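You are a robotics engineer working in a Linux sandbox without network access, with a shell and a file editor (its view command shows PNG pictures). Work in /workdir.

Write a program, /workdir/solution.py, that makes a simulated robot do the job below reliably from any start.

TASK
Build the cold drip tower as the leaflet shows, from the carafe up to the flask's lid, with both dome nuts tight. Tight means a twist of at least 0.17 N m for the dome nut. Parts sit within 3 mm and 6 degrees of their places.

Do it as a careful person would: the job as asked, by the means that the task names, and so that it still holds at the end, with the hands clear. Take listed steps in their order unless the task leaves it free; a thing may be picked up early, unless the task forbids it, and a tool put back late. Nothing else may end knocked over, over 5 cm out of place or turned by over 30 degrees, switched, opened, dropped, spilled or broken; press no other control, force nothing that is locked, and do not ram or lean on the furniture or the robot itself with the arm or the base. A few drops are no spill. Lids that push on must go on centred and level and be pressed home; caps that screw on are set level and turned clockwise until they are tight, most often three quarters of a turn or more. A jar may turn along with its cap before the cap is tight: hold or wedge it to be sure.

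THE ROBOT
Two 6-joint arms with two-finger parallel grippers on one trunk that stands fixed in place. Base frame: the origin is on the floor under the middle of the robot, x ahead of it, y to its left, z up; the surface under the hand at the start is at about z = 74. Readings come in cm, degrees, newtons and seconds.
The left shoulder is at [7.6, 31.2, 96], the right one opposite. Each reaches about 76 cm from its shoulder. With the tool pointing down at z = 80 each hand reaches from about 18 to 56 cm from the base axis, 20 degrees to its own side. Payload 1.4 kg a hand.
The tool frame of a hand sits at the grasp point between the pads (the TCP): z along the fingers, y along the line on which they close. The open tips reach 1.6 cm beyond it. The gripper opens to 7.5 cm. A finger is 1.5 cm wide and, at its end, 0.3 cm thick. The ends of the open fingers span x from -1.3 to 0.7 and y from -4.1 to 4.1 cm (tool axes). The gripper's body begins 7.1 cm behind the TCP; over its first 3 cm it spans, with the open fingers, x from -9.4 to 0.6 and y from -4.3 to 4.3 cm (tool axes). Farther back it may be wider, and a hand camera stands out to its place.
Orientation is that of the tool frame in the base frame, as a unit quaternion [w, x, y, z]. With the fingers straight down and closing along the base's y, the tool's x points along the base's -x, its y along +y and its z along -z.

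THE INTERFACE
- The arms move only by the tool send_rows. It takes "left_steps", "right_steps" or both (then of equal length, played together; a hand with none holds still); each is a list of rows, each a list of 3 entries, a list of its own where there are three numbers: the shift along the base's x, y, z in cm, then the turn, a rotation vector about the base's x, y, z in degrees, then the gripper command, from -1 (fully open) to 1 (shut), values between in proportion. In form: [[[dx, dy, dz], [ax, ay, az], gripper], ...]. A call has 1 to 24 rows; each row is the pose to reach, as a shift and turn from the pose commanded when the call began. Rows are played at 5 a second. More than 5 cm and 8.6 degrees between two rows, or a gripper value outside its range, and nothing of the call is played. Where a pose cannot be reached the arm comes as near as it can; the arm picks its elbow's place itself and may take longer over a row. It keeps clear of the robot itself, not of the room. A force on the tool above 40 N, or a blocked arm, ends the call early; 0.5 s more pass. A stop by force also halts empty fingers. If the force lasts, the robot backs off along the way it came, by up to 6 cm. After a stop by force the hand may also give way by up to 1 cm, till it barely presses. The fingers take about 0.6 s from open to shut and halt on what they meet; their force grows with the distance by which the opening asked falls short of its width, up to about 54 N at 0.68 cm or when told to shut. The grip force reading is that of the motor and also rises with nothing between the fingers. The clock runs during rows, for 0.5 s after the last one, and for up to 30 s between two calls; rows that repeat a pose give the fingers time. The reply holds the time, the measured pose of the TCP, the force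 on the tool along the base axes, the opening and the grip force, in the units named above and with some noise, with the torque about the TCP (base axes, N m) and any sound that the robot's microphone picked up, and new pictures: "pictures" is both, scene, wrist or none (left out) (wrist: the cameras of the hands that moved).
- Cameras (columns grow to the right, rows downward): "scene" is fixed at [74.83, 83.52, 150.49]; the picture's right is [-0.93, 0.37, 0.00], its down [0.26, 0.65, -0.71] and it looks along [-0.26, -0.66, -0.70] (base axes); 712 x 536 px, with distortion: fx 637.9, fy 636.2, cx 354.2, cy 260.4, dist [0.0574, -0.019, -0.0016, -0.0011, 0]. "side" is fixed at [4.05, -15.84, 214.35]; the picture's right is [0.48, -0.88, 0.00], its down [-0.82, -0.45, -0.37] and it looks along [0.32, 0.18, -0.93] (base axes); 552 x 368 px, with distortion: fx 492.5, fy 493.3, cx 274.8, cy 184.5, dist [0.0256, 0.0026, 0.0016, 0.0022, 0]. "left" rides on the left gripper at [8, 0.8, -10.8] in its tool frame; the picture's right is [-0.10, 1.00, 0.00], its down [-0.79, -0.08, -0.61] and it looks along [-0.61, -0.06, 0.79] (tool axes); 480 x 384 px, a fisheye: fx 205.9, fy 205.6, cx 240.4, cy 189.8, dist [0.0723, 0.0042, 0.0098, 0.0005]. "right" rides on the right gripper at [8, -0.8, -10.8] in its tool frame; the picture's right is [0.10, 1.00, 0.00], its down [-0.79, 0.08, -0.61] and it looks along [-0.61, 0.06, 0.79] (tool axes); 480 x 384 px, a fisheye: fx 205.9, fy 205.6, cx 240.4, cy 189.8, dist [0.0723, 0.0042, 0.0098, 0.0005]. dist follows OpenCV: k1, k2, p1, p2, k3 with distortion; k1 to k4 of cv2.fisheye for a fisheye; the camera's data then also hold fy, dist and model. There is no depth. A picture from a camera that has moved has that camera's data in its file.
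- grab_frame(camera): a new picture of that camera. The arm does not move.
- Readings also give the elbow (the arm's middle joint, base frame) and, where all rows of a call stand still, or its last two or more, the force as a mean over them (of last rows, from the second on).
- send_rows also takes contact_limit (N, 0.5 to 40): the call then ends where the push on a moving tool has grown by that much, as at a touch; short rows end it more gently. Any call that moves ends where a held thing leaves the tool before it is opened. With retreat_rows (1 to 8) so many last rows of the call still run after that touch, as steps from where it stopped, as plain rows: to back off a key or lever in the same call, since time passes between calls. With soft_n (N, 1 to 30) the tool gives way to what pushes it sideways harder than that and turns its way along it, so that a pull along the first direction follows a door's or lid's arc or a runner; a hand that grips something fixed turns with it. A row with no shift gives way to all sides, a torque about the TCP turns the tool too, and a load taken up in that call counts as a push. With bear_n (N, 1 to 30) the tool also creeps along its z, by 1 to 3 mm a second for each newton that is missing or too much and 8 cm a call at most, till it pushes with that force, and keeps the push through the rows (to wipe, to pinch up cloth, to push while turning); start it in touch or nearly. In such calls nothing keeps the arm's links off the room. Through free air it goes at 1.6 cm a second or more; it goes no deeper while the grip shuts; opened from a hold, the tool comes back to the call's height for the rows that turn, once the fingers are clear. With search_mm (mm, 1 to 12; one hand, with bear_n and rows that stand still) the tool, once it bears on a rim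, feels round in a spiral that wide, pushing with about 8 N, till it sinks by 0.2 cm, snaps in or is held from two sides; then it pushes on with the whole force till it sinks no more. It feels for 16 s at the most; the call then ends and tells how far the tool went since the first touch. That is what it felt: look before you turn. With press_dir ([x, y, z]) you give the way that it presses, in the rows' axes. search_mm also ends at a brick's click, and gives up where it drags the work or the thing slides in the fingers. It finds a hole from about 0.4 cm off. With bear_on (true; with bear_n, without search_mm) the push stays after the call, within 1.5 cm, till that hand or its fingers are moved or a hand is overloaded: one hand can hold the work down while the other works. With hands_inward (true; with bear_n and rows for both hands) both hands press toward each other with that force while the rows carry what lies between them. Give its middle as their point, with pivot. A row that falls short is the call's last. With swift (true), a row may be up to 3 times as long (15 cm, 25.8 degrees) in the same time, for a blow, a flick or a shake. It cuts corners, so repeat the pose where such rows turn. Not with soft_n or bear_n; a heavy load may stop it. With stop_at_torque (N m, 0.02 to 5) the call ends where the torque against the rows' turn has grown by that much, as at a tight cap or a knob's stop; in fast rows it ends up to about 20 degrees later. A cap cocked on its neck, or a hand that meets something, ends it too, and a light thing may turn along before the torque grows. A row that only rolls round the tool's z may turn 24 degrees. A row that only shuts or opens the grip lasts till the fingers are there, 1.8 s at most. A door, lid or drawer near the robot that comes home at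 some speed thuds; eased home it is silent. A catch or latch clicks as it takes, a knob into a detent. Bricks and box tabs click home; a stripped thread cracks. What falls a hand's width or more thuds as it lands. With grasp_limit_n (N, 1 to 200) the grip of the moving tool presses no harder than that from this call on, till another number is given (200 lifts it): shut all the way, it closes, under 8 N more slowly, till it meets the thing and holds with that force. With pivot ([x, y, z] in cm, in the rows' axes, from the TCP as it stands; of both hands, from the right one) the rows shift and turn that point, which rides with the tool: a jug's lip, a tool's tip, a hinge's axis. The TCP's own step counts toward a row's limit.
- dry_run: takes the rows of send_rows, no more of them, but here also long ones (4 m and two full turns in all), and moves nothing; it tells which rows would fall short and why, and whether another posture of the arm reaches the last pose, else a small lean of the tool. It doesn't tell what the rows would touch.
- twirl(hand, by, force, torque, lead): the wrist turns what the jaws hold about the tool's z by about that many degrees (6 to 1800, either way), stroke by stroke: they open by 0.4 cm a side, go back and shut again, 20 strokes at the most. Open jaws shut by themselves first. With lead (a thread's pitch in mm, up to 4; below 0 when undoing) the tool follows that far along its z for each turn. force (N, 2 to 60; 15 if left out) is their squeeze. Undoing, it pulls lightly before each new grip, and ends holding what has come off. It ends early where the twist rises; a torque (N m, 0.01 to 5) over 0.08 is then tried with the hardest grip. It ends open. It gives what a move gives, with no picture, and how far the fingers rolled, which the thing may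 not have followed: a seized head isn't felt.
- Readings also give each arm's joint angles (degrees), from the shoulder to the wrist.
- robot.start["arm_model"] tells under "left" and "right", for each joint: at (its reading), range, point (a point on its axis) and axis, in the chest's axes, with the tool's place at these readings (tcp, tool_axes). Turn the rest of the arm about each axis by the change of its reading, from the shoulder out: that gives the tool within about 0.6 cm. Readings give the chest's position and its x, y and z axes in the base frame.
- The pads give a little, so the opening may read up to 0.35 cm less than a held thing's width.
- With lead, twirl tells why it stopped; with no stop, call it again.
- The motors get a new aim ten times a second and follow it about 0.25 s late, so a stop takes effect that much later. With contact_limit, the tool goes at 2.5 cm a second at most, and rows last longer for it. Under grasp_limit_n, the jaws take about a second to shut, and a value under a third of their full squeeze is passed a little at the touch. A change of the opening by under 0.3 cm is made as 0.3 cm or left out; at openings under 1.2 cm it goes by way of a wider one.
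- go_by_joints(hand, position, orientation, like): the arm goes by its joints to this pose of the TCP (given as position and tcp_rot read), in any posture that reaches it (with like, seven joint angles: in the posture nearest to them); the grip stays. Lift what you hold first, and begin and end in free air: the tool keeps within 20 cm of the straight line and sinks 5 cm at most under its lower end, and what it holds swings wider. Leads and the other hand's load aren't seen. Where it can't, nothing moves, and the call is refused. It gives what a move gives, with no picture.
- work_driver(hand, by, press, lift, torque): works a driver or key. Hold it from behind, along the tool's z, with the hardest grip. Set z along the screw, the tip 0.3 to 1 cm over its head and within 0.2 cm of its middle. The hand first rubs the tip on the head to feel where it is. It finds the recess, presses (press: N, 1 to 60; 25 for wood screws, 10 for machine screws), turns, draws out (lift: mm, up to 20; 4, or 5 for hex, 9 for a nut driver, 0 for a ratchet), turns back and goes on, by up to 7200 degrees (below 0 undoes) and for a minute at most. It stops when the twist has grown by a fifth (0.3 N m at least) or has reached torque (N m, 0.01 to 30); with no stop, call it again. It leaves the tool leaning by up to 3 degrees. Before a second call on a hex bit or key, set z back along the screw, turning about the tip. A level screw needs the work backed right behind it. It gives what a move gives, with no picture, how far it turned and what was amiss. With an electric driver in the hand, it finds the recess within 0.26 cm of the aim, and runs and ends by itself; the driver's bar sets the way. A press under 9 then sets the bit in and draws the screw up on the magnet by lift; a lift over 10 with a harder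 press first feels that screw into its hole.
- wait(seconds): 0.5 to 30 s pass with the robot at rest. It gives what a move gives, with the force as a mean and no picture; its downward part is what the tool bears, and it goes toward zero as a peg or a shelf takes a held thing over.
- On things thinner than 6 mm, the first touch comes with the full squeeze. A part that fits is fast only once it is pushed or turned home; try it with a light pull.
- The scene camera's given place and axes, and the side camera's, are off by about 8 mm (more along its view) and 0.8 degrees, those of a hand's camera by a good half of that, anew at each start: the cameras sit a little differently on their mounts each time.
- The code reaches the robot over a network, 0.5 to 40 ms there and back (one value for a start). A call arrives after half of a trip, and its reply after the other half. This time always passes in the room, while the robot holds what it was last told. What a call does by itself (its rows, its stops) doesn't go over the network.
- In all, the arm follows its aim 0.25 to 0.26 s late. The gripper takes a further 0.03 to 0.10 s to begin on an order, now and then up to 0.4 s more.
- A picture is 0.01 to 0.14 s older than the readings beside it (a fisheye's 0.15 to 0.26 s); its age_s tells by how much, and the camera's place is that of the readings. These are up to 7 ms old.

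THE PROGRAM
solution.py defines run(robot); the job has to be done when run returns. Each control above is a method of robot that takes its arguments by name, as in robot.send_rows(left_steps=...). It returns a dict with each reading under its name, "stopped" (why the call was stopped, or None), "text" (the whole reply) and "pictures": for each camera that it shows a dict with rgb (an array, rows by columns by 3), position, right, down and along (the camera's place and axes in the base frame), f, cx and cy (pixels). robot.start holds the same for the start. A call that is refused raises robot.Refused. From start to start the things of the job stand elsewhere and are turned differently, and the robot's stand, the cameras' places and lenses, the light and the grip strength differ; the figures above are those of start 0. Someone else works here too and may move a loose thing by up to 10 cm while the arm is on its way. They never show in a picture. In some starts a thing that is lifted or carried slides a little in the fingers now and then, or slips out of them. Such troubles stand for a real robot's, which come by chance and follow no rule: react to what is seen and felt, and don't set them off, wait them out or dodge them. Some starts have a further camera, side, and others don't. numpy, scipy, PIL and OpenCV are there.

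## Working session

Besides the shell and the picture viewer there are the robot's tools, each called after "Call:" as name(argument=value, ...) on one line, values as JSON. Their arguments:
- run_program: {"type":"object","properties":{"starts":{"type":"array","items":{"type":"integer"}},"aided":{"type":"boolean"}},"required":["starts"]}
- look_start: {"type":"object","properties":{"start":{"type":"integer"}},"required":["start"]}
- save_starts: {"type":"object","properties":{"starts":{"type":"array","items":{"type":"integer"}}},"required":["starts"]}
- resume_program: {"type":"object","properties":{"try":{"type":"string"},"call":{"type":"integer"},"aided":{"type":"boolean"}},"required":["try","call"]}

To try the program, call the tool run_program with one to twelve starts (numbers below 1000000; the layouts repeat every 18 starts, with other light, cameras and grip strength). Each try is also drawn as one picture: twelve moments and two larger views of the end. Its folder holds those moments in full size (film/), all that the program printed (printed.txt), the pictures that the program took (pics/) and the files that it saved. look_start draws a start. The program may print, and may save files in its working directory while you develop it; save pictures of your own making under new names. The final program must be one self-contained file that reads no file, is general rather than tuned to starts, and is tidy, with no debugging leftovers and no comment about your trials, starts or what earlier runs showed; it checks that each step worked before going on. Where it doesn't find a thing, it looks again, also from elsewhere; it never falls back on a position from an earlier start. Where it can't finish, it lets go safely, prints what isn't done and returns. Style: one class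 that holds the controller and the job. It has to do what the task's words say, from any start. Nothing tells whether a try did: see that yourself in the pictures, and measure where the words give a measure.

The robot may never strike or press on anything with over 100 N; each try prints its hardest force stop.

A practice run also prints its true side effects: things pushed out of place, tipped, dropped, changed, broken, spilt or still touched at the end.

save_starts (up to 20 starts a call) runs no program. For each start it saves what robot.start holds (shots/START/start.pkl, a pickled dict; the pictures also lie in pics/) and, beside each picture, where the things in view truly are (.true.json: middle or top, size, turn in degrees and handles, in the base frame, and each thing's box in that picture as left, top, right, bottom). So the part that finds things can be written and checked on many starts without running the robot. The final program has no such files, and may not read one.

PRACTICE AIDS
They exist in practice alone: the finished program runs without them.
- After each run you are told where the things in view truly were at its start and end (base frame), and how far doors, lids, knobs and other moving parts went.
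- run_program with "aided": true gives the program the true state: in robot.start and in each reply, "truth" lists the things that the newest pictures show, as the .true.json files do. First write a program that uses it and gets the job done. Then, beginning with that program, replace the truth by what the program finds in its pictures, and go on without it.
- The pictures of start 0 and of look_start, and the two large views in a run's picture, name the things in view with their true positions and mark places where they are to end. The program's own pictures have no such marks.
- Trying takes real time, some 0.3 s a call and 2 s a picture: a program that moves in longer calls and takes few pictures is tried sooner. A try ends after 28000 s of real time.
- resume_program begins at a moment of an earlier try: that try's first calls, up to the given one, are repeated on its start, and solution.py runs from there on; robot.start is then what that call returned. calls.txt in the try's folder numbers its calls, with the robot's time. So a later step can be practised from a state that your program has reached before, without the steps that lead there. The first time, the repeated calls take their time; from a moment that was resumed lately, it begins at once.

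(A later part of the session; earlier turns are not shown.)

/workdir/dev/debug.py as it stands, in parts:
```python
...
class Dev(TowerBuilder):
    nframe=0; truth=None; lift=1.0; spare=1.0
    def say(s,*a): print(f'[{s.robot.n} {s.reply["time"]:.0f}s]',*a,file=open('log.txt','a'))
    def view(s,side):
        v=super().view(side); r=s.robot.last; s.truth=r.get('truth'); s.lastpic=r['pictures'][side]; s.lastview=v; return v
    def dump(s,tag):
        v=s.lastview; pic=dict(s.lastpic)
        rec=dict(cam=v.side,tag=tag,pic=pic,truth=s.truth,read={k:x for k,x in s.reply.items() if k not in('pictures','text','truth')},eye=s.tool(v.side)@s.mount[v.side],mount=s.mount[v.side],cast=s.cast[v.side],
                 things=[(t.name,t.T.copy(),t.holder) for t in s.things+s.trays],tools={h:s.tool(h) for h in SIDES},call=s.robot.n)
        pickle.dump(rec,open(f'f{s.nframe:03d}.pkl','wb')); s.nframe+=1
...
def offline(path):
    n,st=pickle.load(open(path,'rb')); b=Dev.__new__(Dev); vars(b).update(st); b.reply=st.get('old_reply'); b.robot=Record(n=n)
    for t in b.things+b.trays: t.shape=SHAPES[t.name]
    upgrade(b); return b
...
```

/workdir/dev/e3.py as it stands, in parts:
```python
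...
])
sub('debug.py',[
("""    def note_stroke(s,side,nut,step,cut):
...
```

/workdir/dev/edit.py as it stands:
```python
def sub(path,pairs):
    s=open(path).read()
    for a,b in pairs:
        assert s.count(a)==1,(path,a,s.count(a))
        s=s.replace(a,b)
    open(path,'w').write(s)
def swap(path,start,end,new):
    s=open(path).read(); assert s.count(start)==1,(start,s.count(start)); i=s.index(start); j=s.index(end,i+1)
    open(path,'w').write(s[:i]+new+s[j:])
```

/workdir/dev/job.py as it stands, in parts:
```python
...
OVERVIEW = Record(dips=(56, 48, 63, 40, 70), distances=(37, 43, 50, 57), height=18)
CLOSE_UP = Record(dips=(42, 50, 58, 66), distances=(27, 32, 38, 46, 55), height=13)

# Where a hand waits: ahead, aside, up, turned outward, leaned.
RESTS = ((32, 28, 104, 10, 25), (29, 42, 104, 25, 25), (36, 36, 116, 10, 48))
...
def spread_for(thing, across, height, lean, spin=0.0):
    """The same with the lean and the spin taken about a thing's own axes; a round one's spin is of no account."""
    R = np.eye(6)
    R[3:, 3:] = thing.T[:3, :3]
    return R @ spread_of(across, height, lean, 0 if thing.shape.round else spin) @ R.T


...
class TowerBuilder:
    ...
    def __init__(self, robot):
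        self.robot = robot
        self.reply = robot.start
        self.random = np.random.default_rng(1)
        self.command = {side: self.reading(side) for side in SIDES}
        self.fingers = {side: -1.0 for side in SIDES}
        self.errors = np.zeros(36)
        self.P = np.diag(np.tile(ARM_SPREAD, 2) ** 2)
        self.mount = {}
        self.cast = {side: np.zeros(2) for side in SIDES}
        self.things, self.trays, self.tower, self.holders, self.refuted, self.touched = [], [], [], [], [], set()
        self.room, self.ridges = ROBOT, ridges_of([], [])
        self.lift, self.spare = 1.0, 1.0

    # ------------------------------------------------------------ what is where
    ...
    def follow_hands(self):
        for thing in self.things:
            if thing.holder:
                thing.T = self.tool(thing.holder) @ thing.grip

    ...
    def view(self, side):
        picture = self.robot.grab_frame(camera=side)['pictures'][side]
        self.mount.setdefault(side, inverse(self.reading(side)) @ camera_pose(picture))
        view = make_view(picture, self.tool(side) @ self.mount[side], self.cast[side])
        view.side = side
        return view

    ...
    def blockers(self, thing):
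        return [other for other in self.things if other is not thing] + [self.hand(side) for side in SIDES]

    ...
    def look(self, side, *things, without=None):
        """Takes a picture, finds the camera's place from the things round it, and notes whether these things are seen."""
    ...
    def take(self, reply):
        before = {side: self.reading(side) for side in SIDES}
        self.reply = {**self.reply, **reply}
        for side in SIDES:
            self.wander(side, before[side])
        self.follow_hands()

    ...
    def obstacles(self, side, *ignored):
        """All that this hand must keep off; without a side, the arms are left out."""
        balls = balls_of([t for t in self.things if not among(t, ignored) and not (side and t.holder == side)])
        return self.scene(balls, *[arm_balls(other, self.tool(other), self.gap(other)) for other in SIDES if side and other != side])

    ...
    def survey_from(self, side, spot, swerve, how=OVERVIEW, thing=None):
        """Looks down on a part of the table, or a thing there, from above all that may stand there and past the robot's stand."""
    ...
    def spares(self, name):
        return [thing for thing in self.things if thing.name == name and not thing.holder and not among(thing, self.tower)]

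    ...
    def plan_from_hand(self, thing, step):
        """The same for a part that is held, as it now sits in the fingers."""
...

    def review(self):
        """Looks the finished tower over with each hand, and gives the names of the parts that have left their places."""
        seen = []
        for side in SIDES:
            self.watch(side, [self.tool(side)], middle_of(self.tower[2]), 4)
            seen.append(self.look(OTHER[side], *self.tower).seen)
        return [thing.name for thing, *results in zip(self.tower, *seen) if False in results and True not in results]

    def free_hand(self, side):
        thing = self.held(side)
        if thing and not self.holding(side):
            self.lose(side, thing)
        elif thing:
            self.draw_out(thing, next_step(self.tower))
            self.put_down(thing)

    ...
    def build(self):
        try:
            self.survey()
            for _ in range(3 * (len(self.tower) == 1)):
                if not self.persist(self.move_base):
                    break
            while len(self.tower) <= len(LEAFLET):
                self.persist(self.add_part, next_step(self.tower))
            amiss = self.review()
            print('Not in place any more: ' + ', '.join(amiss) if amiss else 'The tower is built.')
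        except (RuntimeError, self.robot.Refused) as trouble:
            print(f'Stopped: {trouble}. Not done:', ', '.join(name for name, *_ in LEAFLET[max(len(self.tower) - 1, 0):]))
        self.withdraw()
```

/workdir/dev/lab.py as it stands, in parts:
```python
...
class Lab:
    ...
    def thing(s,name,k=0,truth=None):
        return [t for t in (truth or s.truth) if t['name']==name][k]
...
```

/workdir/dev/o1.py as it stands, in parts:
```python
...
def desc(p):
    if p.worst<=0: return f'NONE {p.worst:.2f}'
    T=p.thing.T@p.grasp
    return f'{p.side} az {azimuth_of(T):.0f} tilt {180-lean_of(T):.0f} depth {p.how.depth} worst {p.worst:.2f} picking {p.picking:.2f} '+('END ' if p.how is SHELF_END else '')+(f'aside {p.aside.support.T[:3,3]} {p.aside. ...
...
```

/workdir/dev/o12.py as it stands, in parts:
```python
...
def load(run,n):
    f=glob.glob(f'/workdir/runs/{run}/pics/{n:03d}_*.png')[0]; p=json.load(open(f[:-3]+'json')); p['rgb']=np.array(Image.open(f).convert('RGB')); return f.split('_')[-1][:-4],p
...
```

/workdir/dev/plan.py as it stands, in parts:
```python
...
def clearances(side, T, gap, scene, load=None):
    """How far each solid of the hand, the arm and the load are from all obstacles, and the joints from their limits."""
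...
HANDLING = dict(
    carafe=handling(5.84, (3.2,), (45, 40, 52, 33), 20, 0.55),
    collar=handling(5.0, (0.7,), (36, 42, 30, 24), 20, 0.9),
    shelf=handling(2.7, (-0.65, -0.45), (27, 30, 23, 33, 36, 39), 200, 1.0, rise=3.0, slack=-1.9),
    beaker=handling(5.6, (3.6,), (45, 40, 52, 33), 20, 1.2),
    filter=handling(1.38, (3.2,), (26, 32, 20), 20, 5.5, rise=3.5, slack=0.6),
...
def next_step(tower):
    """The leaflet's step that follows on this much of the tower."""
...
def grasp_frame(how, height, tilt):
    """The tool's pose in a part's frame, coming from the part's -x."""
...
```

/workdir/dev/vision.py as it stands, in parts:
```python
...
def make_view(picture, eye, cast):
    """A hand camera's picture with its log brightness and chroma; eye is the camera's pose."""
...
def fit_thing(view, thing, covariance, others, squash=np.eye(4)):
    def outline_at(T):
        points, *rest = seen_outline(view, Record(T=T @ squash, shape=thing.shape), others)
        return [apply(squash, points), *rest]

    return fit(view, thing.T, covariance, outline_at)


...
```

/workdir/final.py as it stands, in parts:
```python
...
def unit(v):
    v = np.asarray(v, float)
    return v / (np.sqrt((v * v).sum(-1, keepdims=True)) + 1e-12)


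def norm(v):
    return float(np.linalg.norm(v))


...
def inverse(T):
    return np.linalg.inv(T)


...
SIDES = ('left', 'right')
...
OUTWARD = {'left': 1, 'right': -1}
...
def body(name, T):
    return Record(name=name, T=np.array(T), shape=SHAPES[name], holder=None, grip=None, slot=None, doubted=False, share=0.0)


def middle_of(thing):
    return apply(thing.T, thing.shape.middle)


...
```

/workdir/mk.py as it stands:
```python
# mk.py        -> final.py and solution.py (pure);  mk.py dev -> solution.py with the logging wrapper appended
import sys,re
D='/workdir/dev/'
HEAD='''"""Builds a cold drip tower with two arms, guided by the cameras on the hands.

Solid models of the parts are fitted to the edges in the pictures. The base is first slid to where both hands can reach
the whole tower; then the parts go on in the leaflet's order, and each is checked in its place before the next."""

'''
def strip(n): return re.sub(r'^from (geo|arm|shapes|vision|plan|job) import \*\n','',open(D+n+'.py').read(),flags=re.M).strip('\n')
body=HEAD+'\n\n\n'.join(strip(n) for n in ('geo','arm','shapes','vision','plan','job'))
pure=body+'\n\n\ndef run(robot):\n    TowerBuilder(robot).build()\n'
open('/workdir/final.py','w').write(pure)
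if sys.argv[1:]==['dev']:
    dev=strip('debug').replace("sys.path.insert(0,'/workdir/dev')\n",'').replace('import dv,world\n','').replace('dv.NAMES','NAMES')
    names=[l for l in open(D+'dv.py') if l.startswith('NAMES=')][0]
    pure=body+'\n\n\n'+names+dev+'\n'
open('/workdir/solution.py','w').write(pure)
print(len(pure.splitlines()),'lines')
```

```bash
cd /workdir/dev; python3 - <<'EOF'
from edit import *
swap('job.py','    def review(self):','    def free_hand(self, side):','''    def review(self):
        """Looks the finished tower over with each hand, and gives the names of the parts that have left their places."""
        middle = middle_of(self.tower[2])
        seen = [self.look(side, *self.tower).seen for side in SIDES if self.survey_from(side, middle, -25 * OUTWARD[side], SIDE_VIEW)]
        return [thing.name for thing, *results in zip(self.tower, *seen) if False in results and True not in results]

''')
sub('job.py',[("""CLOSE_UP = Record(dips=(42, 50, 58, 66), distances=(27, 32, 38, 46, 55), height=13)
""","""CLOSE_UP = Record(dips=(42, 50, 58, 66), distances=(27, 32, 38, 46, 55), height=13)
SIDE_VIEW = Record(dips=(24, 32, 40), distances=(31, 36), height=13)
""")])
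EOF
cat > o14.py <<'EOF'
from o12 import *
for run in ('059_start121','059_start131'):
  for tilt,h in ((95,6),(110,6),(100,3)):
    b=offline(f'/workdir/runs/{run}/state_6.pkl'); step=next_step(b.tower); th=b.spares('spacer')[0]
    th.holder='right'; th.how=HANDLING['spacer']; th.grip=inverse(grasp_frame(th.how,h,tilt)); th.passes=0; b.follow_hands(); t=time.time()
    print(run,tilt,h,desc(b.plan_from_hand(th,step)),'%.1fs'%(time.time()-t),flush=True)
for run in ('059_start121','059_start123','059_start127','059_start131','059_start125','059_start133'):
    b=offline(f'/workdir/runs/{run}/state_15.pkl'); log=[]
    def go(side,T,gap,needed,*a,**k): log.append((side,T)); return True
    b.go=go; b.look=lambda *a,**k:1
    for w in SIDES:
        log.clear(); m=middle_of(b.tower[2]); r=b.survey_from(w,m,-25*OUTWARD[w],SIDE_VIEW)
        if r: T=log[-1][1]; e=T@b.mount[w]; print(run,w,T[:3,3],'eye',e[:3,3],'dist %.0f'%norm(e[:3,3]-m),'room %.1f'%clearances(w,T,7.5,b.obstacles(None))[0].min())
        else: print(run,w,None)
EOF
python3 o14.py
cat > o15.py <<'EOF'
from o12 import *
import collections
for run in sys.argv[1:]:
    b=offline(f'/workdir/runs/{run}/state_0.pkl'); C=collections.defaultdict(list)
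    for f in sorted(glob.glob(f'/workdir/runs/{run}/f[0-9]*.pkl'))[150::2]:
        r=pickle.load(open(f,'rb')); side=r['cam']; b.reply=r['read']; b.tool=lambda s:r['tools'][s]; b.things=[body(a,T) for a,T,h in r['things'] if a!='tray']
        v=make_view(r['pic'],r['eye'],r['cast'])
        for th in b.things:
            ray=middle_of(th)-v.eye[:3,3]
            if th.name in('collar','carafe') and 25<norm(ray)<40 and -unit(ray)[2]<.7:
                res=fit_thing(v,th,spread_for(th,.3,.2,2),b.blockers(th))
                if res: C[th.name].append('%.2f/%.0f'%(res.share,res.count))
    for k in C: print(run,k,*C[k][:14])
EOF
python3 o15.py 055_start79 059_start121 059_start131
```

```text
059_start121 95 6 right az 65 tilt 55 depth None worst 2.22 picking 3.00  0.1s
059_start121 110 6 NONE -9.00 1.9s
059_start121 100 3 right az 65 tilt 55 depth None worst 0.80 picking 3.00 meet [ 38.82   0.42 101.55] lean 43 2.9s
059_start131 95 6 right az 9 tilt 55 depth None worst 2.14 picking 3.00  0.1s
059_start131 110 6 NONE -9.00 2.4s
059_start131 100 3 right az 9 tilt 55 depth None worst 0.80 picking 3.00 meet [ 38.82   0.42 101.55] lean 43 3.3s
059_start121 left [35.37 19.72 95.93] eye [27.91 31.67 96.99] dist 31 room 4.3
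059_start121 right [38.98 -4.86 96.66] eye [ 35.07 -17.76  96.99] dist 31 room 4.2
059_start123 left [26.85 24.44 96.5 ] eye [20.82 35.16 97.03] dist 31 room 4.1
059_start123 right [33.18 -2.65 96.76] eye [ 31.23 -15.95  97.03] dist 31 room 9.0
059_start127 left [30.15 19.18 96.14] eye [24.7  31.04 97.06] dist 31 room 7.6
059_start127 right [33.23 -8.2  96.32] eye [ 30.06 -20.98  97.06] dist 31 room 8.7
059_start131 left [31.12 19.04 96.58] eye [24.53 31.56 97.  ] dist 31 room 6.5
059_start131 right [33.93 -6.36 96.03] eye [ 30.59 -20.2   97.  ] dist 31 room 7.5
059_start125 left [36.83 11.15 96.73] eye [31.85 23.92 97.01] dist 31 room 4.1
059_start125 right [ 35.67 -14.32  96.64] eye [ 30.41 -26.7   97.01] dist 31 room 4.3
059_start133 left [38.16 15.38 96.07] eye [31.96 26.8  97.15] dist 31 room 5.0
059_start133 right [ 39.44 -10.18  96.34] eye [ 33.91 -22.94  97.15] dist 31 room 3.8
055_start79 collar 0.29/21 0.61/26 0.47/61 0.55/39 0.56/42 0.56/41 0.43/38 0.58/40 0.53/40 0.56/19 0.52/77 0.38/45 0.39/33 0.63/23
055_start79 carafe 0.90/52 0.86/27 0.89/27 0.93/24 0.92/25 0.87/24 0.91/25 0.90/25 0.84/25 0.86/28 0.97/44 0.90/54 0.92/48 0.98/28
059_start121 carafe 0.93/30 0.91/27 0.88/20 0.85/20 0.85/20 0.87/21 0.87/22 0.89/48 0.80/38 0.96/42 0.93/38 0.95/39
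059_start121 collar 0.87/50 0.55/30 0.62/40 0.85/23 0.79/23 0.50/16 0.88/11 0.97/25 0.93/32
059_start131 collar 0.61/27 0.40/46 0.75/41 0.77/16 0.66/21 0.60/18
059_start131 carafe 0.92/21 0.93/25 0.93/25 0.87/26 0.84/19 0.90/38
```

```bash
cd /workdir; cat runs/05[159]_*/log.txt | grep "REPLY" | sed 's/^\[[^]]*\] //; s/[0-9.]\+/N/g' | sort | uniq -c | sort -rn | head -12 | cut -c1-200; head -3 runs/056_start79/calls.txt; wc -l runs/056_start79/calls.txt; grep -n "^25[6-9] \|^26[0-1] " runs/056_start79/calls.txt; cp runs/057_start79/solution.py solution.py
```

```text
     83 REPLY hardest press of base, trunk or arm so far N N
     23 REPLY the left forearm leant on something, up to N N 
      3 REPLY heard thud
      2 REPLY the right forearm leant on something, up to N N 
      2 REPLY right hand out of reach, approached as far as the arm can row N (row N: the arm can't take that pose from this posture; short by N cm and N degrees)
      1 REPLY right hand out of reach, approached as far as the arm can row N (row N: joint N at its end (N is at the shoulder); short by N cm and N degrees)
      1 REPLY left hand out of reach, approached as far as the arm can row N (row N: the arm can't take that pose from this posture; short by N cm and N degrees)
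1 1.6 s send_rows
2 3.9 s send_rows
3 3.9 s grab_frame
284 runs/056_start79/calls.txt
256:256 366.0 s grab_frame
257:257 367.5 s send_rows
258:258 367.6 s grab_frame
259:259 368.6 s wait
260:260 368.7 s grab_frame
261:261 369.7 s wait
```

```bash
cd /workdir; grep -c "leant" runs/05[159]_*/log.txt | grep -v ":0"; grep -h "hardest press" runs/059_*/log.txt | head -5; grep -l "hardest press" runs/05[159]_*/log.txt
```

```text
runs/051_start52/log.txt:2
runs/055_start54/log.txt:23
runs/051_start52/log.txt
```

Call:
resume_program(try="055_start79", call=258, aided=true)

```text
start 79: the program ran to its end; ended at 388 s after 39 calls; force stops 0; side effects: tower funnel broken; tower spreader is still touched; picture: runs/061_start79/film.png
truly, at the start (base frame, cm): drip tower base middle [62.3, 8.3, 87.8], turned 147.0 degrees; small carafe middle [63.8, 44.7, 78.7], turned -90.0 degrees; drip collar middle [54.3, 44.7, 75.5], turned -90.0 degrees; tower shelf middle [69.4, -19.0, 75.9], turned -92.0 degrees; tower shelf middle [56.1, -23.0, 76.2], turned -92.0 degrees; spacer tube middle [49.3, -12.7, 79.6], turned -92.0 degrees; spacer tube middle [48.5, -32.7, 79.6], turned -92.0 degrees; grounds beaker middle [63.8, 36.2, 78.0], turned -90.0 degrees; stem filter middle [52.7, 38.4, 76.7], turned -84.0 degrees; spreader dish middle [54.3, 27.7, 75.2], turned -90.0 degrees; drip valve middle [47.4, -22.6, 76.4], turned -92.0 degrees; flask seal middle [44.8, 40.7, 75.5], turned -90.0 degrees; water flask middle [63.8, 27.7, 79.1], turned -90.0 degrees; flask lid middle [44.8, 31.7, 75.9], turned -90.0 degrees; dome nut middle [43.5, -15.0, 75.6], turned 88.0 degrees; dome nut middle [42.9, -30.0, 75.6], turned 88.0 degrees
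truly, at the end (base frame, cm): drip tower base middle [45.5, 2.6, 87.8], turned 89.0 degrees; small carafe middle [45.5, 2.6, 79.9], turned -105.0 degrees; drip collar middle [-845.1, 244.7, -5998.9], turned -75.0 degrees; tower shelf middle [69.4, -19.0, 75.9], turned -92.0 degrees; tower shelf middle [45.6, 2.7, 88.1], turned -91.0 degrees; spacer tube middle [49.3, -12.7, 79.6], turned -92.0 degrees; spacer tube middle [48.5, -32.7, 79.6], turned -92.0 degrees; grounds beaker middle [45.7, 2.7, 91.1], turned -66.0 degrees; stem filter middle [45.8, 2.7, 91.5], turned -124.0 degrees; spreader dish middle [45.8, 2.6, 94.9], turned -111.0 degrees; drip valve middle [47.4, -22.6, 76.4], turned -92.0 degrees; flask seal middle [44.8, 40.7, 75.5], turned -90.0 degrees; water flask middle [63.8, 27.7, 79.1], turned -90.0 degrees; flask lid middle [44.8, 31.7, 75.9], turned -90.0 degrees; dome nut middle [43.5, -15.0, 75.6], turned 88.0 degrees; dome nut middle [42.9, -30.0, 75.6], turned 88.0 degrees
367.6 [('carafe', [45.6, 3.1, 80.2], -95.0, 7), ('collar', [-845.1, 244.7, -5998.9], -75.0, 0), ('r dish', [45.8, 2.6, 94.9], -111.0, 1)] [('taken', '')]
368.7 [('carafe', [45.5, 2.6, 79.9], -105.0, 0), ('collar', [-845.1, 244.7, -5998.9], -75.0, 0), ('r dish', [45.8, 2.6, 94.9], -111.0, 1)] []
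```

```bash
cd /workdir; cat > solution.py <<'EOF'
def run(robot):
    for k in range(4):
        r=robot.wait(seconds=0.5) if k%2==0 else robot.grab_frame(camera='left')
        print(r.get('time'),[(k,r[k]) for k in r if not k.startswith(('left_','right_','chest','arm_','head','stop','time','text','pict','truth'))])
EOF
```

```text
(no output)
```

Call:
resume_program(try="055_start79", call=257)

```text
start 79: the program ran to its end; ended at 370 s after 4 calls; force stops 0; side effects: tower funnel broken; tower spreader is still touched; picture: runs/062_start79/film.png
truly, at the start (base frame, cm): drip tower base middle [62.3, 8.3, 87.8], turned 147.0 degrees; small carafe middle [63.8, 44.7, 78.7], turned -90.0 degrees; drip collar middle [54.3, 44.7, 75.5], turned -90.0 degrees; tower shelf middle [69.4, -19.0, 75.9], turned -92.0 degrees; tower shelf middle [56.1, -23.0, 76.2], turned -92.0 degrees; spacer tube middle [49.3, -12.7, 79.6], turned -92.0 degrees; spacer tube middle [48.5, -32.7, 79.6], turned -92.0 degrees; grounds beaker middle [63.8, 36.2, 78.0], turned -90.0 degrees; stem filter middle [52.7, 38.4, 76.7], turned -84.0 degrees; spreader dish middle [54.3, 27.7, 75.2], turned -90.0 degrees; drip valve middle [47.4, -22.6, 76.4], turned -92.0 degrees; flask seal middle [44.8, 40.7, 75.5], turned -90.0 degrees; water flask middle [63.8, 27.7, 79.1], turned -90.0 degrees; flask lid middle [44.8, 31.7, 75.9], turned -90.0 degrees; dome nut middle [43.5, -15.0, 75.6], turned 88.0 degrees; dome nut middle [42.9, -30.0, 75.6], turned 88.0 degrees
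truly, at the end (base frame, cm): drip tower base middle [45.5, 2.6, 87.8], turned 89.0 degrees; small carafe middle [45.5, 2.6, 79.9], turned -105.0 degrees; drip collar middle [-845.1, 244.7, -5998.9], turned -75.0 degrees; tower shelf middle [69.4, -19.0, 75.9], turned -92.0 degrees; tower shelf middle [45.6, 2.7, 88.1], turned -91.0 degrees; spacer tube middle [49.3, -12.7, 79.6], turned -92.0 degrees; spacer tube middle [48.5, -32.7, 79.6], turned -92.0 degrees; grounds beaker middle [45.7, 2.7, 91.1], turned -66.0 degrees; stem filter middle [45.8, 2.7, 91.5], turned -124.0 degrees; spreader dish middle [45.8, 2.6, 94.9], turned -111.0 degrees; drip valve middle [47.4, -22.6, 76.4], turned -92.0 degrees; flask seal middle [44.8, 40.7, 75.5], turned -90.0 degrees; water flask middle [63.8, 27.7, 79.1], turned -90.0 degrees; flask lid middle [44.8, 31.7, 75.9], turned -90.0 degrees; dome nut middle [43.5, -15.0, 75.6], turned 88.0 degrees; dome nut middle [42.9, -30.0, 75.6], turned 88.0 degrees
368.6 [('heard', 'crash')]
None [('taken', '')]
369.7 []
None [('taken', '')]
```

```bash
cd /workdir/dev; python3 - <<'EOF'
from edit import *
sub('job.py',[
("""        self.lift, self.spare = 1.0, 1.0
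""","""        self.lift, self.spare, self.sounds = 1.0, 1.0, ''
"""),
("""        picture = self.robot.grab_frame(camera=side)['pictures'][side]
""","""        reply = self.robot.grab_frame(camera=side)
        picture = reply['pictures'][side]
        self.sounds += str(reply.get('heard', ''))
"""),
("""        self.reply = {**self.reply, **reply}
""","""        self.reply = {**self.reply, **reply}
        self.sounds += str(reply.get('heard', ''))
"""),
("""        return [thing.name for thing, *results in zip(self.tower, *seen) if False in results and True not in results]
""","""        faults = [f'the {thing.name} has left its place' for thing, *results in zip(self.tower, *seen)
                  if False in results and True not in results]
        return faults + ['a part was heard to break'] * ('crash' in self.sounds)
"""),
("and gives the names of the parts that have left their places.","and tells what is amiss."),
("""            amiss = self.review()
            print('Not in place any more: ' + ', '.join(amiss) if amiss else 'The tower is built.')
""","""            faults = self.review()
            print('All steps are done, but ' + ' and '.join(faults) + '.' if faults else 'The tower is built.')
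"""),
])
sub('debug.py',[("    nframe=0; truth=None;","    sounds=''; nframe=0; truth=None;")])
EOF
cd ..; python3 mk.py dev; python3 -c "import solution"
```

```text
2848 lines
```

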